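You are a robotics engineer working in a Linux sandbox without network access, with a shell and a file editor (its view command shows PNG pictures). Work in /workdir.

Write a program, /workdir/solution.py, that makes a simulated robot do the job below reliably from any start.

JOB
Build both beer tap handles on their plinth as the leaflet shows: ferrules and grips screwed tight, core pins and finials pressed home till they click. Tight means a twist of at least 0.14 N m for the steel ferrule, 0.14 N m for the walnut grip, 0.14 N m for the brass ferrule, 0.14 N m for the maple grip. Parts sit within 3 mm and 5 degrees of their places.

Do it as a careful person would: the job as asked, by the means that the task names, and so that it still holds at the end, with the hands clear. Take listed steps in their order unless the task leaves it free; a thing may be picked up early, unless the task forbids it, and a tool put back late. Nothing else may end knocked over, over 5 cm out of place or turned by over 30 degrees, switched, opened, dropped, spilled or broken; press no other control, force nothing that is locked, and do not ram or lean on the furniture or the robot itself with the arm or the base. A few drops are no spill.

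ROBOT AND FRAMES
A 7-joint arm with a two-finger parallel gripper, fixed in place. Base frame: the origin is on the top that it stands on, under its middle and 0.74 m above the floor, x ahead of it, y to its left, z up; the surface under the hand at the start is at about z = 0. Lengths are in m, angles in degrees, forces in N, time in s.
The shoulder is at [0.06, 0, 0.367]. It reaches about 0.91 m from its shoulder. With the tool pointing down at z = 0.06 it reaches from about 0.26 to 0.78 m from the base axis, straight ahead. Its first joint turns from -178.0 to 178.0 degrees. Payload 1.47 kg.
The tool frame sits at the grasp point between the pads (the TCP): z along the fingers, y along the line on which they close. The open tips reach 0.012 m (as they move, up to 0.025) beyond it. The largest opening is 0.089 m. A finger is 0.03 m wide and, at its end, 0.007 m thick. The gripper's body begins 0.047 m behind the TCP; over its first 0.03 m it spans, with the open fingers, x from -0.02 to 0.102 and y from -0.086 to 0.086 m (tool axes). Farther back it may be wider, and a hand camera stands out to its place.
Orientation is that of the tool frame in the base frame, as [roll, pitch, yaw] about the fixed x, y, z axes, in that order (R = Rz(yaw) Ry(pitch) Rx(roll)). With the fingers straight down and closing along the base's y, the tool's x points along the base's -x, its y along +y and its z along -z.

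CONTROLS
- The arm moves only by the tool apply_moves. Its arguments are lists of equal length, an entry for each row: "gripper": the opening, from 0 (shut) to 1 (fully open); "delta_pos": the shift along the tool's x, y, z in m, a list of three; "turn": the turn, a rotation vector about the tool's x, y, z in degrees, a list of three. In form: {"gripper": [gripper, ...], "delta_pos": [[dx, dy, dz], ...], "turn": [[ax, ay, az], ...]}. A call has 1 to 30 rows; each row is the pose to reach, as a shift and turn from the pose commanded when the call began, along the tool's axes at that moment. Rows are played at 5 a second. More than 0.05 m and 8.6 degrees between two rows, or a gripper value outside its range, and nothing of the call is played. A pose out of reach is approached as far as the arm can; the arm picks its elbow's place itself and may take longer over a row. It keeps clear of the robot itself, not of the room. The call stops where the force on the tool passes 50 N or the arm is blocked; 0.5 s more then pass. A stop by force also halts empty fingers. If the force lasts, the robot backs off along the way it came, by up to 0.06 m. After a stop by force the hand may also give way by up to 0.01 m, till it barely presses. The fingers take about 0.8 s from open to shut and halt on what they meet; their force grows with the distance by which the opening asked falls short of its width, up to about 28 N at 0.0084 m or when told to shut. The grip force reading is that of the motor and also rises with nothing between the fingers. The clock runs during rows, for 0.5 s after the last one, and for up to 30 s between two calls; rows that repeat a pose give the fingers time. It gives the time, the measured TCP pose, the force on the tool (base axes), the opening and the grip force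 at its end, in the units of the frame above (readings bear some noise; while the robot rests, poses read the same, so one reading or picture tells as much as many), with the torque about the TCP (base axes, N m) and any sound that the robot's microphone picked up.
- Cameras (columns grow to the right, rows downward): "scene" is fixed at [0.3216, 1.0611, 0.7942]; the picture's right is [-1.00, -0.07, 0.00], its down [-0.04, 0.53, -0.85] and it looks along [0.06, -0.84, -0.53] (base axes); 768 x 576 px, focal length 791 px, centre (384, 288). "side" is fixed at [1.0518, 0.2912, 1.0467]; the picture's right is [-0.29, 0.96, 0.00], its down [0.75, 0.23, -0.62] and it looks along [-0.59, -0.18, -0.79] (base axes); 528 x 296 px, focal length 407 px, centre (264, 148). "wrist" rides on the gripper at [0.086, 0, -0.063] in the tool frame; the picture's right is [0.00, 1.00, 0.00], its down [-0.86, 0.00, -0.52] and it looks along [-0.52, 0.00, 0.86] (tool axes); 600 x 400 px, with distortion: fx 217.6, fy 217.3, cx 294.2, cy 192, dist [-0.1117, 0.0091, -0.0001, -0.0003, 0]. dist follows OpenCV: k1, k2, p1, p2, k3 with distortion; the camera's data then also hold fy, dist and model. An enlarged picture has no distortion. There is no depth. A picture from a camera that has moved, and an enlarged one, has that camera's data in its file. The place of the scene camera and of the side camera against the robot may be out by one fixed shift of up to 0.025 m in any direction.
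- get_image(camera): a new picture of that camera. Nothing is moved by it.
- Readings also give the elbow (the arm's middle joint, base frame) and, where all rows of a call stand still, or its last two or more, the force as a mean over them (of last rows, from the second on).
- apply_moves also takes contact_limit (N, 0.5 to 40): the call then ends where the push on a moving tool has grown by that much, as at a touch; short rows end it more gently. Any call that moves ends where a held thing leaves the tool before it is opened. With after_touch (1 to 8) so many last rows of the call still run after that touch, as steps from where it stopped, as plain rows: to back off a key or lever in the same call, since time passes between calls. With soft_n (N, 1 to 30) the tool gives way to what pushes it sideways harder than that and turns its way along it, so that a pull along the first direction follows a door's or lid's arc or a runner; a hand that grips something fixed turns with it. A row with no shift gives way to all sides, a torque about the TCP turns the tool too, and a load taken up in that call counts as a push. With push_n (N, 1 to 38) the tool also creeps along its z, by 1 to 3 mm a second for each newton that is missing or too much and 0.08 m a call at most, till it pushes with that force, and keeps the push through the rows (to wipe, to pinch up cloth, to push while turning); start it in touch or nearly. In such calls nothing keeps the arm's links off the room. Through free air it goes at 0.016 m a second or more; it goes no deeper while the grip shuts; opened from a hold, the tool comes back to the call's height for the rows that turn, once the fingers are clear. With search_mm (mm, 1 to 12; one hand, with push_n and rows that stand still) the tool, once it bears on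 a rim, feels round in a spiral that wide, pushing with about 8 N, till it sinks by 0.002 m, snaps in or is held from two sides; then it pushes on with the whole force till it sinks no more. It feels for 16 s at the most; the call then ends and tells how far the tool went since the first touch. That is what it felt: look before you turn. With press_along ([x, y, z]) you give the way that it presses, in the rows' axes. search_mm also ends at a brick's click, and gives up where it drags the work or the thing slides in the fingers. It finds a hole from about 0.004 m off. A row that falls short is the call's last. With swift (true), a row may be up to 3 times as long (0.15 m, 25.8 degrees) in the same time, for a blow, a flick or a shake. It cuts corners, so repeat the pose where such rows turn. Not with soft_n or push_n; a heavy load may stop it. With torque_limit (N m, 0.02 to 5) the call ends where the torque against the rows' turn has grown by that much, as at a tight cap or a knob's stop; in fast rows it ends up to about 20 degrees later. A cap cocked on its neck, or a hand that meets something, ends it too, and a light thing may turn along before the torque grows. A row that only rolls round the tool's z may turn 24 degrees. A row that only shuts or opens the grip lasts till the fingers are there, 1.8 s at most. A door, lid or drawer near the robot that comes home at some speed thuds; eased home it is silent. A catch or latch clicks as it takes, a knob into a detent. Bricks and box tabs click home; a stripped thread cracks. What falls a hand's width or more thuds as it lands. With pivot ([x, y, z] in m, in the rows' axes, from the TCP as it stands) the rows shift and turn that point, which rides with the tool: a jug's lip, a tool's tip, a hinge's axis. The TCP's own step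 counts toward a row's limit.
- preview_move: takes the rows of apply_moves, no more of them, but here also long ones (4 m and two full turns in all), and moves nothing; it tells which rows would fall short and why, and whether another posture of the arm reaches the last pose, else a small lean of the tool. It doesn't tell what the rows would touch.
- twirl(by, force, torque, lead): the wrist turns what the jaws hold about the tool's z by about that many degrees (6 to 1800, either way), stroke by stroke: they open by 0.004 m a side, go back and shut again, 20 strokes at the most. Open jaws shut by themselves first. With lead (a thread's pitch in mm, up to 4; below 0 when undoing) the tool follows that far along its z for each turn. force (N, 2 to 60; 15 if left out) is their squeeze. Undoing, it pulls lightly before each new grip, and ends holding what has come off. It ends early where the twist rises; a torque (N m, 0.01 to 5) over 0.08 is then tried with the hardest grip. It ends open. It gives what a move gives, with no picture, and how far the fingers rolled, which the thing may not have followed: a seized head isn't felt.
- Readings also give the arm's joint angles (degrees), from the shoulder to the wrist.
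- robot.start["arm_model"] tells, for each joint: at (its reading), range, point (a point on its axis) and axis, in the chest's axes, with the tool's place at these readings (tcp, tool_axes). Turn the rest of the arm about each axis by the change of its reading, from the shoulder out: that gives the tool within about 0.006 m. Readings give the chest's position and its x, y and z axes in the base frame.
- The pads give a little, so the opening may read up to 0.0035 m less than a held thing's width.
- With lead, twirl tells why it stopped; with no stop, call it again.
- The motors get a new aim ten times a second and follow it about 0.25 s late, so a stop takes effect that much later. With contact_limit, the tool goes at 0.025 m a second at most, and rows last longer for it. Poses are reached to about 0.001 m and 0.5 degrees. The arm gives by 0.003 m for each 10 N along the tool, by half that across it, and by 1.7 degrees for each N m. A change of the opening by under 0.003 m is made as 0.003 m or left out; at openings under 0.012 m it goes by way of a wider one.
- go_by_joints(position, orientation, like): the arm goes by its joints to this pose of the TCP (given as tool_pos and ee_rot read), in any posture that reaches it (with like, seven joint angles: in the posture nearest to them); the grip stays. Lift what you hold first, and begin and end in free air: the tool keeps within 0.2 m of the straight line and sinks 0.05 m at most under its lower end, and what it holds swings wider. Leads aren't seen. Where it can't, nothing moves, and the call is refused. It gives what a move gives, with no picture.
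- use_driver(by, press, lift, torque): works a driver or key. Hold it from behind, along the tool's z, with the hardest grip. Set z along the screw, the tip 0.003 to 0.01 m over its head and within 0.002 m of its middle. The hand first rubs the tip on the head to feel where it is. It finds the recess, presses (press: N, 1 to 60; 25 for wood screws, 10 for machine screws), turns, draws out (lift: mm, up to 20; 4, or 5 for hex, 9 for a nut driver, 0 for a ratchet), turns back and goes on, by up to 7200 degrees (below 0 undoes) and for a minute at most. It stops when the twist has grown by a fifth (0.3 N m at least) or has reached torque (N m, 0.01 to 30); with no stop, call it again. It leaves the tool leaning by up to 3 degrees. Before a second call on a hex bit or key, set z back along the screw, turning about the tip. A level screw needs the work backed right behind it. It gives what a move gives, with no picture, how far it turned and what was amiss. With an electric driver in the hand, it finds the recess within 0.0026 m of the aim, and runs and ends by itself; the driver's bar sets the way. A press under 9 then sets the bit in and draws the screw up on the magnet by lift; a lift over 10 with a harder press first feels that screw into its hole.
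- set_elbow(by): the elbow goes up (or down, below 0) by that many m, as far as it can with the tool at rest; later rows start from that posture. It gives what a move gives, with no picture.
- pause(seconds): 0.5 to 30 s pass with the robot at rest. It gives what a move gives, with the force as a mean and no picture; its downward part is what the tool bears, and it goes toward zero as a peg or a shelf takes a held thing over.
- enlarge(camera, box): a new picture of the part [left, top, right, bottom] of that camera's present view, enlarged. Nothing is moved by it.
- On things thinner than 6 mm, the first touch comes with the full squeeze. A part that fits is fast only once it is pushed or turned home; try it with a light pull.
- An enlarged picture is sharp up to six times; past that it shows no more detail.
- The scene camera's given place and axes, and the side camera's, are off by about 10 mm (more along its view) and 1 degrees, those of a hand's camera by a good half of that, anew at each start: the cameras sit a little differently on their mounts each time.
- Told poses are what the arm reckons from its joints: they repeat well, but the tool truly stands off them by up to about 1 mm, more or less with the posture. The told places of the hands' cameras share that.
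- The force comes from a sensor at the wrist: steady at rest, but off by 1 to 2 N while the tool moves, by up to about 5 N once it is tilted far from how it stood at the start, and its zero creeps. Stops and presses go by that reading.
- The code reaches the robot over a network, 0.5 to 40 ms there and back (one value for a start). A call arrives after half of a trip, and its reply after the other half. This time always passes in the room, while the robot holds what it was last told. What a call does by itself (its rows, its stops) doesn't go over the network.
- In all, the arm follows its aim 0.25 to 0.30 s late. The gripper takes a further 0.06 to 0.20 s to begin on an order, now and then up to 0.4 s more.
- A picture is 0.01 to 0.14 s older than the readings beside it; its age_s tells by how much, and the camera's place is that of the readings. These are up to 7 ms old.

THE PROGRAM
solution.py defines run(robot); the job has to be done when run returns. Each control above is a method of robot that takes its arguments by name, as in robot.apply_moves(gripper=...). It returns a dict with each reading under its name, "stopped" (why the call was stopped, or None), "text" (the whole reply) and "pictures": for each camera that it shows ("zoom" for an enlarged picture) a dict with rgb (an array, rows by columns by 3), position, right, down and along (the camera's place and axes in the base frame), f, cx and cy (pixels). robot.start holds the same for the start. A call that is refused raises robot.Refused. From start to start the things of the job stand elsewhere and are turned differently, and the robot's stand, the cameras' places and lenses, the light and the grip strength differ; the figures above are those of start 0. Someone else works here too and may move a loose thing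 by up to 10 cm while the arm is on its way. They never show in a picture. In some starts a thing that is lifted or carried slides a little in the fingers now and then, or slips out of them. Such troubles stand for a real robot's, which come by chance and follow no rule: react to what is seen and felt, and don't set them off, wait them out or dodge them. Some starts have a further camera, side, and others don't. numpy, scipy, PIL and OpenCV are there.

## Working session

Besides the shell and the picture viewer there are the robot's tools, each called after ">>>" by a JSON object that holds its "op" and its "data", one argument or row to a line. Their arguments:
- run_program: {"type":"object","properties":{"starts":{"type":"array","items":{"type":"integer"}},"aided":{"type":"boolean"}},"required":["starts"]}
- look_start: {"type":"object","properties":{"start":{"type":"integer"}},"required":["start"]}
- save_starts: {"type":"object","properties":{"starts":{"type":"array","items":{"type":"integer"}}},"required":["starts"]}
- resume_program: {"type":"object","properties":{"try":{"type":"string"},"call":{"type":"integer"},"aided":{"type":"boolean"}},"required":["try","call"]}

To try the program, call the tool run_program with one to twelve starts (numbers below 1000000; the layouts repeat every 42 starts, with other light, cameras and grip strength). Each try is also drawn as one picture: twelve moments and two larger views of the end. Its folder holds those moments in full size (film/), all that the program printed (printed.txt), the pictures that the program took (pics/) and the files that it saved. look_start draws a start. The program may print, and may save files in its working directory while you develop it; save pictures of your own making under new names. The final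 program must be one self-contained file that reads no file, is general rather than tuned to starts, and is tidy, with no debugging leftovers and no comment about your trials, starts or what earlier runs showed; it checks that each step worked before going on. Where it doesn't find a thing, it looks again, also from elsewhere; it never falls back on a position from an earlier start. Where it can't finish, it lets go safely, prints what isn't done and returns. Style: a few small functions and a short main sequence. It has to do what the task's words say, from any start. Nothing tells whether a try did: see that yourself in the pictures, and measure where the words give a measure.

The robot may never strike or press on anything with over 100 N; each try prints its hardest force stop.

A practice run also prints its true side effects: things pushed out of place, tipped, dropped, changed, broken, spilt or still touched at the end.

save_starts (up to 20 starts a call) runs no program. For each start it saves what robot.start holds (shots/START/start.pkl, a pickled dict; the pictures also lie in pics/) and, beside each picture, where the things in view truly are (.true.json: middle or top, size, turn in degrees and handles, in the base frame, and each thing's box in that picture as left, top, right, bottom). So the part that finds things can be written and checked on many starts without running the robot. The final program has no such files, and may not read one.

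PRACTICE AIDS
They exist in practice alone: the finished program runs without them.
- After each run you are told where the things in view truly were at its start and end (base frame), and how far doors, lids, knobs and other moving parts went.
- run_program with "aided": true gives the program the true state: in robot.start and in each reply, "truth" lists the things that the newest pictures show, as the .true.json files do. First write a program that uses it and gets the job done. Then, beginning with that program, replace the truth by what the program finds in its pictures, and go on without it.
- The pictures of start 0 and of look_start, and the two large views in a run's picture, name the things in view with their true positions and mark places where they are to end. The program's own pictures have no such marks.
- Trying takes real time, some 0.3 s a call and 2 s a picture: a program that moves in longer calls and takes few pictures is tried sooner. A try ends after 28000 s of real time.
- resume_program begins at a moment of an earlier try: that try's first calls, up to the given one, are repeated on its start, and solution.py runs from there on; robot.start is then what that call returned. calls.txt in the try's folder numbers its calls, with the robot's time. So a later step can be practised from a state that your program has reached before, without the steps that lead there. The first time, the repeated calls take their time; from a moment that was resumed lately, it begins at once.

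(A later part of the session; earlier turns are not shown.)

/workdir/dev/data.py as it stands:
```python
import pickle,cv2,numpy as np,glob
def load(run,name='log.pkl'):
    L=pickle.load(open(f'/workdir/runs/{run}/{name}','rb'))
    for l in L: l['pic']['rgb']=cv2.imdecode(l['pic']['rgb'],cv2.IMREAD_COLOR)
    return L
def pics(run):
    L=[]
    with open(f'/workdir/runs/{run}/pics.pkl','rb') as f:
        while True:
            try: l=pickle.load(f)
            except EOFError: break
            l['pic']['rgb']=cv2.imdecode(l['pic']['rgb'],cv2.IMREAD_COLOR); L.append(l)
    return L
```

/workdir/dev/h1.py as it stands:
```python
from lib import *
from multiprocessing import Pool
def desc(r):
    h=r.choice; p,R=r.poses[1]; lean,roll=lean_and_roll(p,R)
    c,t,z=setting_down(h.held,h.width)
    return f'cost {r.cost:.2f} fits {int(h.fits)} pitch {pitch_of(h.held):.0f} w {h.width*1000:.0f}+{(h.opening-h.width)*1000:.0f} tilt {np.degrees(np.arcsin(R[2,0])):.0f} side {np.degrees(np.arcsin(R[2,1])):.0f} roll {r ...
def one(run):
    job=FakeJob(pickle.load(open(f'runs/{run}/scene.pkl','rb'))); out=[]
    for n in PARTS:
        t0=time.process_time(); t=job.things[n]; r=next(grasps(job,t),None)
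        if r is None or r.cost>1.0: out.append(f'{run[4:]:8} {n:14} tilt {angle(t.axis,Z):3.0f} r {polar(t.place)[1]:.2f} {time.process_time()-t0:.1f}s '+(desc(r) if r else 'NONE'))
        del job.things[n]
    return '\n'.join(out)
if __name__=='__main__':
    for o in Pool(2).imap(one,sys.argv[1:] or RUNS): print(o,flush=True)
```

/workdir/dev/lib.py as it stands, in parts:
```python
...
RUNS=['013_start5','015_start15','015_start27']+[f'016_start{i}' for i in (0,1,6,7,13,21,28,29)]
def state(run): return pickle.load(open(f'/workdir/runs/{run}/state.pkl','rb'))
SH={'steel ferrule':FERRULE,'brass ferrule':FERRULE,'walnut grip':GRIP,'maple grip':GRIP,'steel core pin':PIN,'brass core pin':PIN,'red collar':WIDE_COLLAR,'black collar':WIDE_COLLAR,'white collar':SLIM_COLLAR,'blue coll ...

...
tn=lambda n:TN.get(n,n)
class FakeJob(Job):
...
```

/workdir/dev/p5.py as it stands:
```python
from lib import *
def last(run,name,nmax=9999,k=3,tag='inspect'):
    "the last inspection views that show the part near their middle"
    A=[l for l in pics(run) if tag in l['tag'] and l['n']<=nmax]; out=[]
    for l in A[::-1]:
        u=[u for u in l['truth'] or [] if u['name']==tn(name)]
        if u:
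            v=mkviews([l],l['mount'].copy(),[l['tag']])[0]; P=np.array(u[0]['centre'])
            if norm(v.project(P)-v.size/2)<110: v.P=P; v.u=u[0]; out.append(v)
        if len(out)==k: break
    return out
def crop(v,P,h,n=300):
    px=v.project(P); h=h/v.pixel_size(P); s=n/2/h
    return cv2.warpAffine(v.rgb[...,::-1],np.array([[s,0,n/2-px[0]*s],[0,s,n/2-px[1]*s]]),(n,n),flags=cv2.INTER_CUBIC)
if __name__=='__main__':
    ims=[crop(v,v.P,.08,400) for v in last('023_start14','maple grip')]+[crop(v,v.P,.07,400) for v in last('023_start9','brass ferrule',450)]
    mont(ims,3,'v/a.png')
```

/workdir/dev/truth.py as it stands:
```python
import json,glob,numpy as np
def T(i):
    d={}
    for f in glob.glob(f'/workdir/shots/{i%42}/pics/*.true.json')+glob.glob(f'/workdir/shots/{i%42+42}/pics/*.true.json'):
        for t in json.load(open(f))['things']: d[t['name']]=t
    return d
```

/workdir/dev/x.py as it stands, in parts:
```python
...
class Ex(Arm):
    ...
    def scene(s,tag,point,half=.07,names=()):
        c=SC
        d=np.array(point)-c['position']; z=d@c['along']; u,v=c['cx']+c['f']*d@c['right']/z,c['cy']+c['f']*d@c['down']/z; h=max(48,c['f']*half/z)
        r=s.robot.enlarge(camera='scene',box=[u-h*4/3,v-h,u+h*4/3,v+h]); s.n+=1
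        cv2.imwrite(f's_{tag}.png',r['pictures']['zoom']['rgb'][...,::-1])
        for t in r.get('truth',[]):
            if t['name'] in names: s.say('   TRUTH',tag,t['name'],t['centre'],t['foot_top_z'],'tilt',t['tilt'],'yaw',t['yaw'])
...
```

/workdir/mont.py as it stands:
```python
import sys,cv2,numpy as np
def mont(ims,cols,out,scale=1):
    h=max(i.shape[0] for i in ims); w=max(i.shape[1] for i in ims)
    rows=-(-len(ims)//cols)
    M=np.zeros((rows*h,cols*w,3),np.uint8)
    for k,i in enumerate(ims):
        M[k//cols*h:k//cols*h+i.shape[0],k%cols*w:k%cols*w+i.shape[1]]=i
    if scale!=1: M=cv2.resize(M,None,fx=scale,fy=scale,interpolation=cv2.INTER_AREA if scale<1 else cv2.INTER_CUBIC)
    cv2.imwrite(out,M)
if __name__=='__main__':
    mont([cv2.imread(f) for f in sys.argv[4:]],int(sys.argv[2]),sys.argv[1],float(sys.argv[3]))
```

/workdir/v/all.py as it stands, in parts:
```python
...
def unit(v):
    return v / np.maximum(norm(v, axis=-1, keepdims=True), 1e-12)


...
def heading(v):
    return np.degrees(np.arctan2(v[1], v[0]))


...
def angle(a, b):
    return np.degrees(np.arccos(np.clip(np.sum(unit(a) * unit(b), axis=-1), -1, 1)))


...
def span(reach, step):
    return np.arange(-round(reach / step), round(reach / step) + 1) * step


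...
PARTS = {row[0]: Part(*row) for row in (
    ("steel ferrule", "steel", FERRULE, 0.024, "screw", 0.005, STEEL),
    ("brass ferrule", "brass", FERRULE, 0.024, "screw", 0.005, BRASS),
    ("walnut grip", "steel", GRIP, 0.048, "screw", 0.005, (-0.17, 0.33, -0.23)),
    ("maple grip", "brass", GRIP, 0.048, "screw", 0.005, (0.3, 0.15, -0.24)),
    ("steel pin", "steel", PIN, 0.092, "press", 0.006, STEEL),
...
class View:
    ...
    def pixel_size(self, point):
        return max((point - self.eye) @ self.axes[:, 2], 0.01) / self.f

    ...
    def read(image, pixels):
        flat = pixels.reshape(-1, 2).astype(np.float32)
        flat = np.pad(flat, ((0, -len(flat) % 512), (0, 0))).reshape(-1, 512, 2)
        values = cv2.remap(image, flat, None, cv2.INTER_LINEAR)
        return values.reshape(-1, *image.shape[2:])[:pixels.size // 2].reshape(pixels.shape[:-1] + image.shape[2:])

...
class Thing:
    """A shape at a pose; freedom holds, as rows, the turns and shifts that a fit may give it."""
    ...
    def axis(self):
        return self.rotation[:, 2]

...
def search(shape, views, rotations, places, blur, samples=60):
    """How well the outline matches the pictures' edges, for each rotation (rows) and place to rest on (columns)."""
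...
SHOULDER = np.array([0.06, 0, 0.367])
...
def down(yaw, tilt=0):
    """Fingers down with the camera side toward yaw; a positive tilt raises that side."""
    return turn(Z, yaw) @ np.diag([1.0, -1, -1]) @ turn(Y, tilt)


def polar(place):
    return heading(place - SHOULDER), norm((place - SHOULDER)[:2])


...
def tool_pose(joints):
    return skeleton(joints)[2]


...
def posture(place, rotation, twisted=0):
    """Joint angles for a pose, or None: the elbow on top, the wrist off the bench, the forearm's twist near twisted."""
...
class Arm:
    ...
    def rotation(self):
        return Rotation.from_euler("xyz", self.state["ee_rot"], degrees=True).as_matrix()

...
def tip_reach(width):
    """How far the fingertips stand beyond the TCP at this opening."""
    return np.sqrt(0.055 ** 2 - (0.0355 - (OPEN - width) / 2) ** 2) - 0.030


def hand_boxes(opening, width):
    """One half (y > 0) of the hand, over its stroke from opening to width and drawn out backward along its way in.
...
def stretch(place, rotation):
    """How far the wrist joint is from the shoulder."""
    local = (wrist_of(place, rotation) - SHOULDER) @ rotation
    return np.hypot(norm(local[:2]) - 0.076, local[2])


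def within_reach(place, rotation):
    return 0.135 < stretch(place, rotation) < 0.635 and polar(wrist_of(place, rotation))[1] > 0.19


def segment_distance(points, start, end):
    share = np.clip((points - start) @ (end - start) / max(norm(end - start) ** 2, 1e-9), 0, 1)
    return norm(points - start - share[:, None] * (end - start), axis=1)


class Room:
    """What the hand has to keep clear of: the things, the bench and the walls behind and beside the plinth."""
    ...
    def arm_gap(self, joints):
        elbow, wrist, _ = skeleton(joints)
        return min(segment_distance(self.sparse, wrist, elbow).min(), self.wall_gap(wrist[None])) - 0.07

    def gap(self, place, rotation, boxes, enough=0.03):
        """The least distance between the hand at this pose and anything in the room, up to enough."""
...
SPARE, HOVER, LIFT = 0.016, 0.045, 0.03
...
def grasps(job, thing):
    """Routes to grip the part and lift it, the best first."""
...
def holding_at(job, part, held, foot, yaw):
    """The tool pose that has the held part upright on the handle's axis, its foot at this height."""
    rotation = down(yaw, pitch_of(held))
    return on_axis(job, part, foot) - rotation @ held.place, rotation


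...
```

```bash
cd /workdir; cat > dev/r1.py <<'E'
from lib import *
import re,ast
rows=[]
for f in sorted(glob.glob('runs/02[23]_start*/log.txt')):
    L=open(f).read().split('\n'); prev=None
    for i,l in enumerate(L):
        m=re.search(r' q (\[.*?\])',l)
        if 'go_by_joints REFUSED' in l:
            if 'PREVIEW' in L[i+1]: continue
            j=i+1
            while j+1<len(L) and ' mv20' in L[j] and ' mv' in L[j+1]: j+=1
            n=re.search(r' q (\[.*?\])',L[j])
            if n: rows.append((0,prev,ast.literal_eval(n[1]),l.split()[0]))
        elif m:
            q=ast.literal_eval(m[1])
            if 'go_by_joints  t' in l and prev: rows.append((1,prev,q,l.split()[1]))
            prev=q
out=[]
for ok,a,b,tag in rows:
    a,b=np.array(a,float),np.array(b,float)
    S=[tool_pose(q) for q in np.linspace(a,b,15)]
    P=np.array([s[0] for s in S]); dev=segment_distance(P,P[0],P[-1]).max(); sink=min(P[0,2],P[-1,2])-P[:,2].min()
    tilt=[angle(s[1][:,2],-Z) for s in S]
    out.append((ok,dev,sink,max(tilt)-max(tilt[0],tilt[-1]),abs(b-a).max(),a,b,tag))
for ok in(1,0):
    A=np.array([o[1:5] for o in out if o[0]==ok]); print(ok,len(A),np.quantile(A,[0,.1,.5,.9,.99,1],axis=0))
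for o in out:
    if not o[0]: print('%.2f %.3f %3.0f'%o[1:4],o[5].astype(int).tolist(),o[6].astype(int).tolist(),o[7][-22:])
E
python3 dev/r1.py | cut -c1-140 | head -90
```

```text
1 3295 [[  0.       0.       0.       0.    ]
 [  0.0035   0.       0.      18.    ]
 [  0.0211   0.       0.      40.    ]
 [  0.0484   0.       0.      83.    ]
 [  0.1314   0.0168   0.8198 155.06  ]
 [  0.4481   0.134   28.2765 272.    ]]
0 212 [[  0.0001   0.       0.       4.    ]
 [  0.0115   0.       0.      25.    ]
 [  0.0269   0.       0.      42.    ]
 [  0.08     0.0178   0.     116.9   ]
 [  0.2305   0.0962   0.2067 184.67  ]
 [  0.2991   0.1275  10.0348 231.    ]]
0.06 0.000   0 [23, -44, 0, 148, 0, 77, 0] [-23, -50, -26, 147, -20, 81, 22] ##
0.02 0.000   0 [-71, 0, 0, 106, 0, 80, 0] [-59, -42, -10, 140, -6, 86, 7] ##
0.03 0.000   0 [-29, -41, -1, 152, 0, 73, 0] [-23, -61, -43, 149, -35, 87, 38] ##
0.03 0.000   0 [-5, -39, -1, 154, 0, 61, 0] [-26, -49, -29, 152, -21, 76, 22] ##
0.08 0.075   0 [-42, -10, -1, 144, -5, 53, -28] [-132, 30, 28, 152, -61, -53, -6] ##
0.06 0.056   0 [16, -12, 10, 158, -13, 56, -22] [40, 35, -9, 157, -2, -72, 6] ##
0.08 0.016   0 [-34, -37, -3, 168, -32, 56, -66] [-88, 24, -16, 149, -64, -62, 12] ##
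0.00 0.000   0 [-26, -35, -1, 160, -1, 54, 0] [-29, -44, -8, 152, -6, 73, 6] ##
0.03 0.000   0 [-7, -7, 1, 126, 0, 66, 0] [-28, -44, -12, 157, -9, 67, 8] ##
0.03 0.000   0 [-24, -16, 0, 135, 0, 66, 0] [-48, -41, -16, 152, -10, 73, 10] ##
0.01 0.000   0 [-27, -31, -1, 162, 0, 49, 0] [-27, -44, -11, 152, -7, 73, 8] ##
0.01 0.000   0 [-26, -32, -1, 159, -1, 53, 0] [-29, -44, -8, 147, -6, 78, 6] ##
0.05 0.000   0 [6, -14, 3, 124, 1, 75, -1] [-23, -46, -18, 147, -13, 80, 14] ##
0.03 0.000   0 [0, -14, 0, 122, 0, 73, 0] [-22, -43, -14, 145, -11, 71, 10] ##
0.03 0.000   0 [-37, -28, -1, 136, -1, 68, 0] [-89, -44, 4, 148, 4, 65, -3] ##
0.01 0.000   0 [-66, -5, 0, 111, 0, 79, 0] [-56, -41, -7, 140, -4, 86, 5] ##
0.02 0.000   0 [-32, -23, 0, 141, 0, 63, 0] [-84, -42, 8, 152, 5, 73, -5] ##
0.01 0.000   0 [-69, -8, 2, 125, 0, 68, 0] [-61, -40, -3, 150, -2, 74, 2] ##
0.04 0.000   0 [-6, -40, 0, 151, 0, 74, 0] [-50, -43, -15, 152, -10, 74, 10] ##
0.11 0.096   0 [41, 25, 4, 110, -16, 55, -43] [-12, 44, 26, 146, -55, -53, -18] ##
0.03 0.000   0 [0, -14, 0, 122, 0, 73, 0] [-22, -44, -13, 146, -11, 71, 11] ##
0.03 0.000   0 [-41, -17, -1, 124, 0, 73, 0] [-89, -44, 3, 144, 2, 81, -2] ##
0.01 0.000   0 [-65, -5, 0, 111, 0, 78, 0] [-56, -41, -7, 139, -4, 86, 4] ##
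0.03 0.000   0 [-18, -22, 0, 138, 0, 69, 0] [-46, -43, -18, 150, -12, 76, 13] ##
0.15 0.070   0 [0, 28, 3, 149, -72, -49, 3] [23, 37, 20, 92, -12, 76, 8] ##
0.03 0.013   0 [-74, 2, -4, 163, -70, 6, -89] [-108, 32, 17, 154, -54, -33, -57] ##
0.03 0.000   0 [6, -24, -1, 132, 0, 69, 0] [-19, -44, -15, 145, -12, 71, 12] ##
0.03 0.000   0 [-41, -17, -2, 125, 0, 72, 0] [-88, -44, 3, 143, 2, 82, -2] ##
0.01 0.000   0 [-64, -5, -1, 110, 0, 79, 0] [-57, -41, -6, 140, -4, 86, 4] ##
0.03 0.000   0 [6, -25, -1, 132, -1, 68, 1] [-20, -44, -15, 145, -12, 71, 12] ##
0.03 0.000   0 [-41, -18, -2, 125, 0, 72, 0] [-88, -44, 4, 143, 2, 82, -2] ##
0.01 0.000   0 [-64, -5, -1, 111, 0, 79, 0] [-57, -41, -6, 139, -4, 86, 4] ##
0.03 0.000   0 [5, -24, 0, 132, 0, 69, 0] [-20, -44, -15, 145, -12, 71, 12] ##
0.03 0.000   0 [-41, -17, -2, 124, 0, 73, 0] [-88, -44, 3, 143, 2, 81, -2] ##
0.01 0.000   0 [-64, -5, -1, 110, 0, 79, 0] [-57, -41, -6, 140, -4, 86, 5] ##
0.02 0.000   0 [4, -25, 0, 132, 0, 68, 0] [-20, -43, -14, 145, -12, 71, 11] ##
0.03 0.000   0 [-41, -17, -1, 125, 0, 73, 0] [-89, -44, 4, 143, 3, 81, -3] ##
0.01 0.000   0 [-64, -5, -1, 110, 0, 79, 0] [-56, -41, -7, 140, -4, 86, 5] ##
0.03 0.000   0 [6, -24, -2, 132, 0, 69, 0] [-20, -44, -15, 145, -12, 71, 11] ##
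0.03 0.000   0 [-41, -17, -2, 125, 0, 72, 0] [-88, -44, 3, 143, 2, 81, -2] ##
0.01 0.000   0 [-64, -5, -2, 111, 0, 79, 0] [-57, -41, -6, 140, -4, 86, 4] ##
0.03 0.000   0 [5, -24, 0, 132, 0, 69, 0] [-20, -43, -15, 145, -12, 71, 11] ##
0.03 0.000   0 [-41, -17, -1, 125, 0, 72, 0] [-88, -44, 3, 143, 2, 82, -2] ##
0.01 0.000   0 [-65, -5, 0, 111, 0, 79, 0] [-57, -41, -6, 139, -4, 86, 4] ##
0.02 0.000   0 [-70, 0, 0, 106, 0, 80, 0] [-58, -41, -9, 140, -6, 86, 7] ##
0.03 0.000   0 [-42, -35, -1, 151, -1, 60, 0] [-90, -40, 0, 150, 0, 75, 0] ##
0.03 0.000   0 [-70, -11, 0, 128, 0, 68, 0] [-26, -43, -2, 154, -1, 70, 2] ##
0.02 0.000   0 [-74, 0, -6, 120, 0, 58, 0] [-84, -40, 5, 159, 5, 47, -4] ##
0.00 0.000   0 [-84, -40, 5, 159, 5, 47, -4] [-79, -41, 12, 150, 8, 75, -8] ##
0.15 0.000   0 [66, -40, 2, 151, 1, 74, -1] [-13, -55, -40, 149, -30, 85, 32] ##
0.12 0.099   0 [32, 15, 2, 125, -11, 61, -17] [-7, 42, 18, 149, -57, -59, -16] ##
0.11 0.094   0 [14, -7, -7, 174, -23, 6, -143] [-42, 72, 44, 151, -41, -37, -61] ##
0.02 0.000   0 [-91, -39, -2, 159, -2, 47, 1] [-63, -29, 11, 154, 9, 39, -6] ##
0.08 0.000   0 [53, -43, 2, 142, 1, 83, -1] [2, -51, -29, 140, -21, 90, 26] ##
0.02 0.000   0 [71, -39, 2, 139, 1, 85, -1] [119, -40, -4, 139, -2, 86, 3] ##
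0.10 0.018   0 [-24, -26, -1, 147, 0, 59, 0] [-66, 54, 12, 144, -55, -65, -22] ##
0.11 0.026   0 [34, -37, 1, 159, 7, 75, 17] [-38, 21, -16, 151, -64, -66, 12] ##
0.03 0.027   0 [87, 32, -10, 122, -18, 86, 165] [60, 34, 28, 105, -16, 68, 11] ##
0.02 0.000   0 [-24, -8, 0, 114, 0, 78, 0] [-26, -43, -11, 141, -7, 84, 8] ##
0.02 0.000   0 [70, -40, 2, 139, 1, 85, -1] [120, -41, -4, 139, -3, 86, 3] ##
0.02 0.000   0 [-23, -8, 0, 114, 0, 78, 0] [-27, -44, -11, 142, -7, 84, 8] ##
0.02 0.000   0 [70, -39, 2, 139, 1, 85, -1] [120, -41, -5, 139, -2, 86, 3] ##
0.02 0.000   0 [-24, -8, 0, 114, 0, 78, 0] [-27, -43, -10, 141, -7, 84, 8] ##
0.02 0.000   0 [70, -39, 2, 139, 1, 85, -1] [120, -41, -4, 139, -2, 86, 3] ##
0.03 0.000   0 [-11, -27, -1, 132, 0, 77, 0] [-24, -48, -24, 141, -17, 87, 20] ##
0.04 0.000   1 [-51, -42, -1, 146, -1, 66, 1] [-24, -61, -49, 135, -45, 90, 42] ##
0.02 0.000   0 [-74, -4, -4, 110, 0, 80, 0] [-86, -41, 6, 140, 4, 86, -5] ##
0.03 0.000   0 [-76, -11, 0, 128, 0, 68, 0] [-26, -44, -7, 154, -5, 70, 5] ##
0.03 0.000   0 [-6, -20, 0, 136, 0, 68, 0] [-26, -48, -24, 154, -19, 73, 19] ##
0.03 0.000   0 [-36, -17, -3, 134, -1, 68, 1] [-88, -43, 3, 154, 2, 70, -2] ##
0.02 0.000   0 [-86, -3, -1, 120, 0, 68, 0] [-84, -41, 7, 151, 5, 74, -4] ##
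0.04 0.000   0 [-104, -40, 0, 151, 0, 74, 0] [-76, -49, 31, 152, 23, 76, -23] ##
0.03 0.000   0 [-24, -24, 0, 140, 0, 68, 0] [-87, -44, 10, 154, 7, 70, -7] ##
0.09 0.037   0 [15, -14, 2, 167, 25, 44, 28] [42, 40, -5, 155, -1, -73, 4] ##
0.22 0.065   0 [-20, -32, -1, 156, 7, 77, 17] [1, 20, 22, 155, -66, -55, 3] ##
0.03 0.000   0 [-11, -27, 0, 132, 0, 77, 0] [-26, -48, -23, 141, -16, 86, 19] ##
0.01 0.000   0 [-83, -6, 0, 112, 0, 78, 0] [-89, -41, 2, 140, 1, 86, -1] ##
0.05 0.000   0 [27, -44, 1, 148, 0, 77, 0] [-14, -48, -23, 146, -17, 81, 20] ##
```

```bash
cd /workdir; cat > dev/r2.py <<'E'
from lib import *
L=[l for l in pics('023_start6') if l['n']>276][0]
job=FakeJob(L['things']); job.studs=L['studs']; job.mounted=L['mounted']
part=PARTS['brass ferrule']; shape=part.shape
print(polar(job.studs['brass']))
width, deep = 2 * shape.radius, min(0.013, shape.waist + shape.length / 2 - 0.004)
held = Thing(part.name, shape, (tip_reach(width) - deep + shape.waist) * Z, down(0).T)
room = job.room(part.name, "plinth")
boxes, bearing = hand_boxes(2 * part.shape.radius + SPARE, 2 * part.shape.radius), polar(job.studs[part.handle])[0]
for roll in span(165,15):
    o=[]
    for foot in (0.029+HOVER,0.029):
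        p=holding_at(job,part,held,foot,bearing+roll); q=posture(*p)
        o.append(f'z {p[0][2]:.3f} reach {within_reach(*p)} st {stretch(*p):.3f} gap {room.gap(*p,boxes):.3f} q {None if q is None else np.round(q).astype(int)} '+(f'{room.arm_gap(q):.2f}' if q is not None else ''))
    print(roll,*o)
E
python3 dev/r2.py; grep -n "seat\|regrip\|let_go" runs/023_start6/log.txt | sed -n 21,34p | cut -c1-220;  python3 - <<'E'
import pickle
s=pickle.load(open('/workdir/shots/6/start.pkl','rb'))
for j in s['arm_model']['joints'] if isinstance(s['arm_model'],dict) and 'joints' in s['arm_model'] else [s['arm_model']]: print(j)
E
```

```text
(np.float64(-35.76893078279543), np.float64(0.21657025216328463))
-165 z 0.103 reach True st 0.142 gap 0.030 q None  z 0.058 reach True st 0.154 gap 0.001 q [-35   7   0 177   2  -4 164] 0.14
-150 z 0.103 reach True st 0.142 gap 0.030 q None  z 0.058 reach True st 0.154 gap 0.001 q [-36   7   0 177   0  -4 150] 0.14
-135 z 0.103 reach True st 0.142 gap 0.030 q None  z 0.058 reach True st 0.154 gap 0.001 q [-35   7   0 177   2  -4 134] 0.14
-120 z 0.103 reach True st 0.142 gap 0.030 q None  z 0.058 reach True st 0.154 gap 0.008 q [-36   7   0 177   0  -4 120] 0.14
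-105 z 0.103 reach True st 0.142 gap 0.030 q None  z 0.058 reach True st 0.154 gap 0.029 q [-36   7   0 177  -2  -4 106] 0.14
-90 z 0.103 reach True st 0.142 gap 0.030 q None  z 0.058 reach True st 0.154 gap 0.030 q [-36   7   0 177   0  -4  90] 0.14
-75 z 0.103 reach True st 0.142 gap 0.030 q None  z 0.058 reach True st 0.154 gap 0.028 q [-35   7   0 177   2  -4  74] 0.14
-60 z 0.103 reach True st 0.142 gap 0.030 q None  z 0.058 reach True st 0.154 gap 0.030 q [-36   7   0 177   0  -4  60] 0.14
-45 z 0.103 reach True st 0.142 gap 0.030 q None  z 0.058 reach True st 0.154 gap 0.030 q [-36   7   0 177  -2  -4  46] 0.14
-30 z 0.103 reach True st 0.142 gap 0.030 q None  z 0.058 reach True st 0.154 gap 0.029 q [-36   7   0 177   0  -4  30] 0.14
-15 z 0.103 reach True st 0.142 gap 0.030 q None  z 0.058 reach True st 0.154 gap 0.030 q [-35   7   0 177   2  -4  14] 0.14
0 z 0.103 reach True st 0.142 gap 0.030 q None  z 0.058 reach True st 0.154 gap 0.030 q [-36   7   0 177   0  -4   0] 0.14
15 z 0.103 reach True st 0.142 gap 0.030 q None  z 0.058 reach True st 0.154 gap 0.030 q [-35   7   0 177   2  -4 -16] 0.14
30 z 0.103 reach True st 0.142 gap 0.030 q None  z 0.058 reach True st 0.154 gap 0.030 q [-36   7   0 177   0  -4 -30] 0.14
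45 z 0.103 reach True st 0.142 gap 0.030 q None  z 0.058 reach True st 0.154 gap 0.030 q [-36   7   0 177  -2  -4 -44] 0.14
60 z 0.103 reach True st 0.142 gap 0.030 q None  z 0.058 reach True st 0.154 gap 0.030 q [-36   7   0 177   0  -4 -60] 0.14
75 z 0.103 reach True st 0.142 gap 0.030 q None  z 0.058 reach True st 0.154 gap 0.030 q [-36   7   0 177  -2  -4 -74] 0.14
90 z 0.103 reach True st 0.142 gap 0.030 q None  z 0.058 reach True st 0.154 gap 0.030 q [-36   7   0 177   0  -4 -90] 0.14
105 z 0.103 reach True st 0.142 gap 0.030 q None  z 0.058 reach True st 0.154 gap 0.028 q [ -35    7    0  177    2   -4 -106] 0.14
120 z 0.103 reach True st 0.142 gap 0.030 q None  z 0.058 reach True st 0.154 gap 0.030 q [ -36    7    0  177    0   -4 -120] 0.14
135 z 0.103 reach True st 0.142 gap 0.030 q None  z 0.058 reach True st 0.154 gap 0.030 q [ -35    7    0  177    2   -4 -136] 0.14
150 z 0.103 reach True st 0.142 gap 0.030 q None  z 0.058 reach True st 0.154 gap 0.025 q [ -36    7    0  177    0   -4 -150] 0.14
165 z 0.103 reach True st 0.142 gap 0.030 q None  z 0.058 reach True st 0.154 gap 0.007 q [ -35    7    0  177    2   -4 -166] 0.14
268:252 set_down/let_go mv4  t 464.4 [0.2959, 0.3783, 0.0872] [-179.4, -57.6, -4.6] F [-0.8, -0.7, -0.4] Tz 0.11 q [78, 32, 2, 132, -86, 58, 161] w 0.0423 | 
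286:268 seat mv2  t 486.4 [0.3094, 0.3811, 0.1703] [-179.8, 0.0, 60.2] F [0.0, 0.0, -1.1] Tz 0.01 q [56, 12, 1, 131, 0, 37, -4] w 0.0255 | 
287:269 seat go_by_joints  t 489.8 [0.2356, -0.1267, 0.17] [179.9, 0.1, -35.9] F [0.0, -0.2, -1.0] Tz 0.02 q [-36, -38, 0, 178, 0, 40, 0] w 0.0255 | 
288:271 seat mv3  t 491.0 [0.2361, -0.126, 0.0832] [179.9, 0.0, -35.5] F [0.0, -0.4, -1.1] Tz 0.01 q [-36, -4, 0, 179, -1, 6, 1] w 0.0255 | 
289:272 seat mv15 {'contact_limit': 3} t 494.6 [0.2365, -0.1268, 0.0609] [-180.0, 0.0, -36.0] F [-0.3, -0.3, -1.0] Tz 0.0 q [-36, 6, 3, 177, 8, -3, -5] w 0.0255 | 
290:273 seat mv1  t 495.4 [0.2361, -0.1271, 0.061] [-179.8, -0.4, -35.7] F [3.5, 1.7, -0.5] Tz 0.03 q [-40, 6, 6, 178, 6, -3, -4] w 0.0255 | 
291:274 seat mv2 {'contact_limit': 4} t 496.4 [0.2364, -0.1269, 0.0603] [180.0, -0.1, -35.7] F [3.8, -0.4, 0.3] Tz 0.02 q [-37, 6, 4, 177, 8, -3, -5] w 0.0255 | 
292:## seated brass ferrule foot 30.2
293:275 let_go mv1  t 497.6 [0.2346, -0.126, 0.0595] [-179.9, 0.4, -35.7] F [-0.3, -0.3, -0.3] Tz 0.0 q [-38, 6, 4, 177, 7, -3, -5] w 0.0411 | 
294:276 let_go mv4  t 498.9 [0.2351, -0.1258, 0.1195] [-179.9, 0.3, -35.7] F [0.1, -0.6, -0.5] Tz 0.0 q [-32, -20, -6, 180, -5, 21, 3] w 0.0411 | 
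296:277 let_go mv1  t 500.0 [0.235, -0.1258, 0.1193] [-179.9, 0.3, -35.7] F [-0.1, -0.5, -0.3] Tz 0.0 q [-32, -20, -6, 180, -5, 21, 3] w 0.0573 | 
297:278 let_go mv4  t 501.3 [0.2347, -0.1257, 0.1792] [-179.9, 0.3, -35.7] F [0.0, 0.1, -0.6] Tz 0.0 q [-32, -40, -5, 177, -5, 43, 3] w 0.0573 | 
306:285 let_go mv1  t 508.5 [0.2597, -0.212, 0.2372] [180.0, 4.8, -46.7] F [-0.2, -0.4, -0.2] Tz 0.01 q [-47, -24, 0, 155, 0, 54, 0] w 0.0732 | 
307:286 let_go mv4  t 509.8 [0.2602, -0.2125, 0.2969] [180.0, 4.8, -46.6] F [0.1, -0.4, -0.4] Tz 0.0 q [-47, -30, 0, 149, 0, 66, 0] w 0.0732 | 
{'at': [65.66, -30.48, -42.63, 147.52, -23.79, 58.21, -139.59], 'range': [[-175.0, 175.0], [-116.0, 118.0], [-175.0, 175.0], [-3.0, 181.0], [-175.0, 175.0], [-95.0, 178.0], [-175.0, 175.0]], 'point': [[0.06, 0.0, 0.0], [0.06, 0.0, 0.0], [-0.0013, -0.1354, 0.2526], [0.0449, -0.1197, 0.2721], [0.3156, 0.069, 0.152], [0.3156, 0.069, 0.152], [0.3735, 0.1182, 0.055]], 'axis': [[0.0, 0.0, 1.0], [-0.9111, 0.4122, 0.0], [-0.2091, -0.4621, 0.8619], [-0.4297, 0.8351, 0.3435], [0.6481, 0.5501, -0.5267], [-0.6469, 0.7626, 0.0006], [-0.0003, 0.0005, -1.0]], 'slides': [False, False, False, False, False, False, False], 'tcp': [0.3734, 0.1183, -0.0948], 'tool_axes': [[-1.0, 0.0018, 0.0003], [0.0018, 1.0, 0.0005], [-0.0003, 0.0005, -1.0]]}
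```

```bash
cd /workdir; cat > dev/r3.py <<'E'
from lib import *
from truth import T
import re
known={}
for f in glob.glob('runs/0*_start*/events.txt'):
    m=re.search(r"studs \{'brass': array\(\[(.*?)\]\), 'steel': array\(\[(.*?)\]\)",open(f).read())
    if m: known[int(re.search(r'start(\d+)',f)[1])]=[np.array(eval('['+m[i]+']')) for i in (1,2)]
for run in RUNS:
    try: th=pickle.load(open(f'runs/{run}/scene.pkl','rb')); p,R=th['plinth']; known.setdefault(int(run.split('start')[1]),[p+s*.052*R[:,0] for s in (1,-1)])
    except Exception as e: pass
for i in range(42):
    d=T(i)
    try: a,b=(np.array(d[n]['centre'])*[1,1,0] for n in ('brass core pin','steel core pin'))
    except KeyError: print(i,'no pins'); continue
    u=unit(a-b); m=(a+b)/2; v=np.cross(Z,u); v*=np.sign((m-SHOULDER)@v); c=m-.098*v
    est=[c+.052*u,c-.052*u]
    s=f'{i} est r '+' '.join(f'{polar(e)[1]:.3f}' for e in est)+f' base {norm(c):.3f} bearing {heading(c):.0f}'
    if i in known: s+='  true '+' '.join(f'{polar(e)[1]:.3f}' for e in known[i])+f' base {norm(np.mean(known[i],0)):.3f}'
    print(s)
E
python3 dev/r3.py
```

```text
0 est r 0.265 0.328 base 0.352 bearing -11  true 0.279 0.326 base 0.356
1 est r 0.293 0.353 base 0.380 bearing -8  true 0.296 0.356 base 0.383
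2 est r 0.345 0.434 base 0.429 bearing 44
3 est r 0.283 0.324 base 0.357 bearing -16
4 est r 0.262 0.306 base 0.337 bearing -17
5 est r 0.225 0.258 base 0.292 bearing -19  true 0.218 0.256 base 0.288
6 est r 0.186 0.221 base 0.255 bearing -16  true 0.217 0.255 base 0.287
7 est r 0.238 0.286 base 0.307 bearing 31  true 0.279 0.340 base 0.356
8 est r 0.273 0.321 base 0.352 bearing -14
9 est r 0.295 0.352 base 0.380 bearing -9  true 0.296 0.356 base 0.382
10 est r 0.450 0.353 base 0.430 bearing 57
11 est r 0.273 0.321 base 0.352 bearing -14
12 est r 0.339 0.272 base 0.319 bearing -69
13 est r 0.253 0.307 base 0.335 bearing -14  true 0.279 0.326 base 0.357
14 est r 0.425 0.338 base 0.435 bearing 24  true 0.461 0.371 base 0.468
15 est r 0.271 0.328 base 0.347 bearing 29  true 0.278 0.339 base 0.356
16 est r 0.490 0.421 base 0.502 bearing 34
17 est r 0.482 0.398 base 0.470 bearing -56
18 est r 0.250 0.318 base 0.341 bearing -5
19 est r 0.316 0.382 base 0.390 bearing 40
20 est r 0.319 0.386 base 0.394 bearing 41
21 est r 0.456 0.375 base 0.453 bearing -47  true 0.445 0.363 base 0.442
22 est r 0.403 0.323 base 0.397 bearing -50
23 est r 0.221 0.288 base 0.300 bearing 32
24 est r 0.303 0.389 base 0.381 bearing 49
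25 est r 0.360 0.414 base 0.422 bearing -49
26 est r 0.319 0.389 base 0.412 bearing -2
27 est r 0.454 0.382 base 0.466 bearing 33  true 0.512 0.433 base 0.518
28 est r 0.229 0.220 base 0.252 bearing -50  true 0.287 0.263 base 0.306
29 est r 0.303 0.370 base 0.394 bearing -1  true 0.322 0.391 base 0.414
30 est r 0.505 0.431 base 0.513 bearing 37
31 est r 0.263 0.281 base 0.317 bearing -30
32 est r 0.477 0.401 base 0.497 bearing -7
33 est r 0.222 0.258 base 0.287 bearing -26
34 est r 0.270 0.347 base 0.354 bearing 34
35 est r 0.228 0.239 base 0.282 bearing -22
36 est r 0.412 0.338 base 0.427 bearing 25
37 est r 0.292 0.355 base 0.380 bearing -7
38 est r 0.289 0.350 base 0.376 bearing -8
39 est r 0.482 0.398 base 0.467 bearing -59
40 est r 0.281 0.286 base 0.328 bearing -31
41 est r 0.328 0.409 base 0.408 bearing 43
```

```bash
cd /workdir; for f in runs/02[123]_start*/events.txt; do echo "== $f grasps $(grep -c ' grasp ' $f)"; grep -B1 -h "left the tool" $f | grep -v "^--" | cut -c1-150; done
```

```text
== runs/022_start0/events.txt grasps 21
== runs/022_start1/events.txt grasps 5
367 set_down go_by_joints REFUSED it found no way there; nothing moved
369   ! set_down apply_moves  hardest press of base, trunk or arm so far: 57 N ; stopped in row 12: the held thing left the tool
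== runs/022_start13/events.txt grasps 46
== runs/022_start15/events.txt grasps 11
169 grasp steel ferrule cost 0.4 fits 1 pitch 0 w 26+16 tilt 0 side 0 roll 4 in hand [ 0.  0. 11.]
176   ! seat go_by_joints  stopped: the held thing left the tool
== runs/022_start6/events.txt grasps 10
== runs/022_start9/events.txt grasps 14
242 grasp steel ferrule cost 0.3 fits 1 pitch 0 w 26+16 tilt 0 side 0 roll 0 in hand [ 0.  0. 11.]
247   ! take apply_moves  stopped in row 5: the held thing left the tool
416 grasp maple grip cost 3.6 fits 0 pitch 68 w 34+16 tilt -18 side -12 roll 16 in hand [-18.   0.  29.]
421   ! take apply_moves  stopped in row 6: the held thing left the tool
== runs/023_start0/events.txt grasps 14
== runs/023_start13/events.txt grasps 21
== runs/023_start14/events.txt grasps 6
== runs/023_start15/events.txt grasps 26
184 grasp steel ferrule cost 5.9 fits 0 pitch 82 w 26+8 tilt -6 side 24 roll 115 in hand [ 4.  0. 21.]
189   ! take apply_moves  stopped in row 6: the held thing left the tool
857 grasp brass finial cost 5.9 fits 0 pitch 98 w 28+16 tilt 24 side 0 roll -5 in hand [ 2.  0. 20.]
863   ! set_down apply_moves  heard: thud ; stopped in row 3: the held thing left the tool
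999 grasp brass finial cost 1.0 fits 1 pitch 0 w 28+16 tilt 0 side 0 roll 2 in hand [ 0.  0. 16.]
1004   ! take apply_moves  stopped in row 6: the held thing left the tool
== runs/023_start6/events.txt grasps 4
== runs/023_start7/events.txt grasps 14
157 grasp steel finial cost 5.7 fits 0 pitch -120 w 29+16 tilt 22 side -0 roll 12 in hand [ 0.  0. 19.]
164   ! set_down go_by_joints  heard: thud ; stopped: the held thing left the tool
233 grasp steel finial cost 3.2 fits 0 pitch 82 w 29+16 tilt -31 side 0 roll 94 in hand [-0.  0. 22.]
242   ! set_down apply_moves  stopped in row 17: the held thing left the tool
== runs/023_start9/events.txt grasps 7
159 grasp steel ferrule cost 2.7 fits 0 pitch 75 w 26+16 tilt -14 side 0 roll -20 in hand [ 0.  0. 18.]
168   ! set_down apply_moves  stopped in row 10: the held thing left the tool
256 grasp steel ferrule cost 0.3 fits 1 pitch 0 w 26+16 tilt 0 side 0 roll 2 in hand [ 0.  0. 11.]
261   ! take apply_moves  stopped in row 5: the held thing left the tool
507 grasp brass ferrule cost 3.2 fits 0 pitch 68 w 26+16 tilt -23 side 0 roll 144 in hand [ 4.  0. 20.]
517   ! set_down apply_moves  heard: thud ; stopped in row 13: the held thing left the tool
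```

```bash
cd /workdir; cat > dev/r4.py <<'E'
from lib import *
import re,ast
for f in sorted(glob.glob('runs/02[23]_start*/log.txt')):
    L=open(f).read().split('\n'); run=f.split('/')[1]; P=None; name=None
    for i,l in enumerate(L):
        m=re.match(r'## grasp (.*?) cost',l)
        if m: name=m[1]
        if ('left the tool' in l or 'thud' in l) and not l.startswith('##'):
            n=int(l.split()[0]); p=np.array(ast.literal_eval(re.search(r' t \S+ (\[.*?\])',l)[1]))
            prev=[x for x in L[:i] if re.search(r' t \S+ (\[.*?\])',x)][-1]; p0=np.array(ast.literal_eval(re.search(r' t \S+ (\[.*?\])',prev)[1]))
            P=P or pics(run); o=[]
            for r in P:
                u=[u for u in r['truth'] or [] if u['name']==tn(name)]
                if r['n']>n and u and len(o)<1: o.append((r['n'],np.array(u[0]['centre']),u[0]['tilt'],r['things']['plinth']))
            if o:
                _,c,t,(pp,R)=o[0]; print(run,n,name,l.split()[1],'from',p0,'at',p,'->',np.round(c,3),'tilt',t,'dist %.2f'%norm((c-p)[:2]),'plinth frame',np.round((c-pp)@R,2)[:2],'r %.2f'%polar(c)[1])
            else: print(run,n,name,'never seen',p)
E
python3 dev/r4.py
```

```text
022_start1 369 brass ferrule set_down from [ 0.1692 -0.2949  0.1095] at [ 0.2437 -0.3616  0.0989] -> [ 0.304 -0.313  0.013] tilt 90 dist 0.08 plinth frame [0.24 0.13] r 0.40
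022_start15 176 steel ferrule seat from [0.1576 0.5338 0.1098] at [0.3068 0.2783 0.113 ] -> [0.294 0.348 0.033] tilt 0 dist 0.07 plinth frame [-0.17 -0.01] r 0.42
022_start9 247 steel ferrule take from [0.339  0.306  0.0297] at [0.3385 0.3059 0.0693] -> [ 0.416 -0.018  0.048] tilt 0 dist 0.33 plinth frame [-0.05  0.  ] r 0.36
022_start9 421 maple grip take from [ 0.2236 -0.3659  0.0365] at [ 0.2262 -0.3815  0.1068] -> [ 0.212 -0.344  0.016] tilt 85 dist 0.04 plinth frame [0.32 0.09] r 0.38
022_start9 594 steel pin let_go from [ 0.4252 -0.0181  0.1888] at [ 0.4252 -0.0182  0.1888] -> [ 0.575 -0.04   0.005] tilt 90 dist 0.15 plinth frame [-0.15  0.13] r 0.52
022_start9 1021 steel pin let_go from [ 0.412  -0.0034  0.1839] at [ 0.412  -0.0034  0.1839] -> [ 0.442 -0.164  0.005] tilt 90 dist 0.16 plinth frame [0.03 0.12] r 0.42
023_start15 189 steel ferrule take from [0.3686 0.3228 0.0327] at [0.3583 0.3067 0.1048] -> [0.413 0.291 0.013] tilt 90 dist 0.06 plinth frame [-0.11  0.11] r 0.46
023_start15 863 brass finial set_down from [0.4304 0.0016 0.1025] at [0.4306 0.0015 0.201 ] -> [0.348 0.327 0.013] tilt 108 dist 0.34 plinth frame [-0.15  0.04] r 0.44
023_start15 1004 brass finial take from [0.0305 0.4458 0.0295] at [0.0312 0.4453 0.1047] -> [-0.042  0.52   0.016] tilt 0 dist 0.10 plinth frame [-0.34 -0.35] r 0.53
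023_start7 164 steel finial set_down from [0.2587 0.536  0.1102] at [0.0154 0.4594 0.1076] -> [0.078 0.477 0.015] tilt 113 dist 0.07 plinth frame [-0.3  -0.23] r 0.48
023_start7 242 steel finial set_down from [0.0432 0.476  0.11  ] at [0.0294 0.4614 0.1017] -> [0.108 0.513 0.015] tilt 98 dist 0.09 plinth frame [-0.33 -0.2 ] r 0.52
023_start9 168 steel ferrule set_down from [0.3155 0.1346 0.11  ] at [0.2994 0.2253 0.0959] -> [0.246 0.168 0.013] tilt 90 dist 0.08 plinth frame [-0.06 -0.25] r 0.25
023_start9 261 steel ferrule take from [0.3566 0.3028 0.0304] at [0.3569 0.3024 0.1055] -> [0.379 0.274 0.013] tilt 90 dist 0.04 plinth frame [-0.23 -0.23] r 0.42
023_start9 440 brass ferrule let_go from [ 0.1011 -0.257   0.2004] at [ 0.1011 -0.257   0.2001] -> [ 0.025 -0.34   0.013] tilt 90 dist 0.11 plinth frame [ 0.45 -0.05] r 0.34
023_start9 517 brass ferrule set_down from [ 0.4597 -0.0386  0.1819] at [0.334  0.3078 0.2001] -> [0.767 0.461 0.013] tilt 90 dist 0.46 plinth frame [-0.64 -0.09] r 0.84
```

```bash
cd /workdir; cat > dev/r5.py <<'E'
from lib import *
from h1 import desc
L=[l for l in pics('023_start14') if 'maple grip' in l['things']][-1]
job=FakeJob(L['things']); t=job.things['maple grip']; pl=job.things['plinth']
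loc=lambda p:np.round((p-pl.place)@pl.rotation*1000)
print(L['n'],loc(t.place),np.round(t.axis@pl.rotation,2),[ (u['centre'],u['tilt']) for u in L['truth'] if u['name']=='maple grip'],t.place)
for n,o in job.things.items():
    if norm(o.place-t.place)<.15: print(n,loc(o.place),np.round(o.axis@pl.rotation,2),heading(pl.rotation.T@o.rotation[:,0]))
room=job.room(t.name); out=[]
_by=by_cost
by_cost=lambda r,s:r
import lib; lib.by_cost=by_cost
R=grasps(job,t); print(len(R))
for r in R:
    b=hand_boxes(*r.choice[1:3]); out.append((room.gap(*r.poses[1],b),r))
out.sort(key=lambda x:-x[0])
for g,r in out[:6]+[x for x in out if x[1].choice.width>.05][:6]:
    b=hand_boxes(*r.choice[1:3])
    print('%.4f'%g,desc(r),[(n,i) for n,o in job.things.items() if n!=t.name for i in range(8) if Room([o]).gap(*r.poses[1],b[i:i+1])<.001])
E
python3 dev/r5.py
```

```text
372 [123.   8.  19.] [-0.11 -0.97  0.21] [([0.544, 0.216, 0.019], 78)] [0.5432 0.2153 0.0187]
plinth [0. 0. 0.] [0. 0. 1.] 4.8703461585609736e-17
brass rack [200. -55.   0.] [0. 0. 1.] -8.315427042108615
leaflet [112. 155.   6.] [-0.01  0.5   0.87] 1.4229215904868984
leaflet foot [112. 155.   0.] [-0.  0.  1.] 1.4229215904868984
brass pin [214.  43.  61.] [0. 0. 1.] -0.01681394834705394
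hop cone [137.  93.  21.] [0. 0. 1.] -0.01681394834705394
maple grip [123.   8.  19.] [-0.11 -0.97  0.21] -85.1256539955427
brass ferrule [52.  0. 42.] [0. 0. 1.] -0.01681394834705394
8070
0.0003 cost 6.63 fits 0 pitch -75 w 34+16 tilt 2 side -12 roll 58 place [10.  0. 26.] down: c 4.02 t 15.0 z 40 [('brass rack', 0)]
0.0003 cost 6.87 fits 0 pitch -75 w 34+8 tilt 2 side -12 roll 58 place [10.  0. 26.] down: c 4.02 t 15.0 z 40 [('brass rack', 0)]
0.0003 cost 6.43 fits 0 pitch -75 w 34+16 tilt 2 side -12 roll 59 place [14.  0. 26.] down: c 4.02 t 15.0 z 39 [('brass rack', 0)]
0.0003 cost 6.67 fits 0 pitch -75 w 34+8 tilt 2 side -12 roll 59 place [14.  0. 26.] down: c 4.02 t 15.0 z 39 [('brass rack', 0)]
0.0003 cost 6.89 fits 0 pitch 75 w 34+16 tilt -2 side 12 roll -122 place [-10.   0.  26.] down: c 4.02 t -15.0 z 40 [('brass rack', 0)]
0.0003 cost 7.13 fits 0 pitch 75 w 34+8 tilt -2 side 12 roll -122 place [-10.   0.  26.] down: c 4.02 t -15.0 z 40 [('brass rack', 0)]
0.0001 cost 6.93 fits 0 pitch 180 w 62+8 tilt -18 side -12 roll 151 place [ 0.  0. 17.] down: c 4.00 t 0.0 z 34 [('hop cone', 2)]
0.0001 cost 7.13 fits 0 pitch 180 w 62+8 tilt -18 side -12 roll 151 place [-4.  0. 17.] down: c 4.00 t 0.0 z 34 [('hop cone', 2)]
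0.0000 cost 7.33 fits 0 pitch 180 w 62+8 tilt -18 side -12 roll 151 place [-8.  0. 17.] down: c 4.00 t 0.0 z 34 [('plinth', 0), ('hop cone', 2)]
0.0000 cost 7.13 fits 0 pitch 180 w 62+8 tilt -18 side -12 roll 151 place [ 4.  0. 17.] down: c 4.00 t 0.0 z 34 [('brass rack', 0), ('hop cone', 2)]
0.0000 cost 7.33 fits 0 pitch 180 w 62+8 tilt -18 side -12 roll 151 place [ 8.  0. 17.] down: c 4.00 t 0.0 z 34 [('brass rack', 0), ('hop cone', 2)]
-0.0007 cost 7.29 fits 0 pitch 180 w 62+8 tilt -6 side -12 roll 149 place [-8.  0. 17.] down: c 4.00 t 0.0 z 34 [('plinth', 0), ('hop cone', 2)]
```

```bash
cd /workdir; cat > dev/r6.py <<'E'
from p5 import *
ims=[]
for run,tag,nmax in (('023_start13','seen_on_handle',9999),('023_start15','seen_on_handle',9999),('023_start15','inspect',850),('023_start13','inspect',9999)):
    V=last(run,'brass finial',nmax,3,tag)
    for v in V: ims.append(crop(v,v.P,.026,400)); print(run,v.l['n'],v.u['centre'],v.u['size'],v.u['tilt'],'view angle %.0f'%angle(v.eye-v.P,Z),'px %.2f'%(v.pixel_size(v.P)*1000))
mont(ims,3,'v/a.png')
E
cd dev; cd ..; python3 dev/r6.py
```

```text
023_start13 836 [0.306, -0.126, 0.193] [0.028, 0.028, 0.032] 1 view angle 36 px 0.24
023_start13 834 [0.306, -0.126, 0.193] [0.028, 0.028, 0.032] 1 view angle 42 px 0.26
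023_start13 832 [0.306, -0.126, 0.193] [0.028, 0.028, 0.032] 1 view angle 20 px 0.23
023_start15 1164 [0.307, 0.127, 0.193] [0.028, 0.028, 0.032] 0 view angle 35 px 0.25
023_start15 1162 [0.307, 0.127, 0.193] [0.028, 0.028, 0.032] 0 view angle 40 px 0.27
023_start15 1160 [0.307, 0.127, 0.193] [0.028, 0.028, 0.032] 0 view angle 20 px 0.25
023_start15 143 [0.457, 0.0, 0.014] [0.028, 0.028, 0.032] 90 view angle 25 px 0.33
023_start15 141 [0.457, 0.0, 0.014] [0.028, 0.028, 0.032] 90 view angle 24 px 0.33
023_start15 139 [0.457, 0.0, 0.014] [0.028, 0.028, 0.032] 90 view angle 24 px 0.33
023_start13 112 [0.399, -0.207, 0.016] [0.028, 0.028, 0.032] 0 view angle 25 px 0.32
023_start13 110 [0.399, -0.207, 0.016] [0.028, 0.028, 0.032] 0 view angle 25 px 0.31
023_start13 108 [0.399, -0.207, 0.016] [0.028, 0.028, 0.032] 0 view angle 26 px 0.31
```

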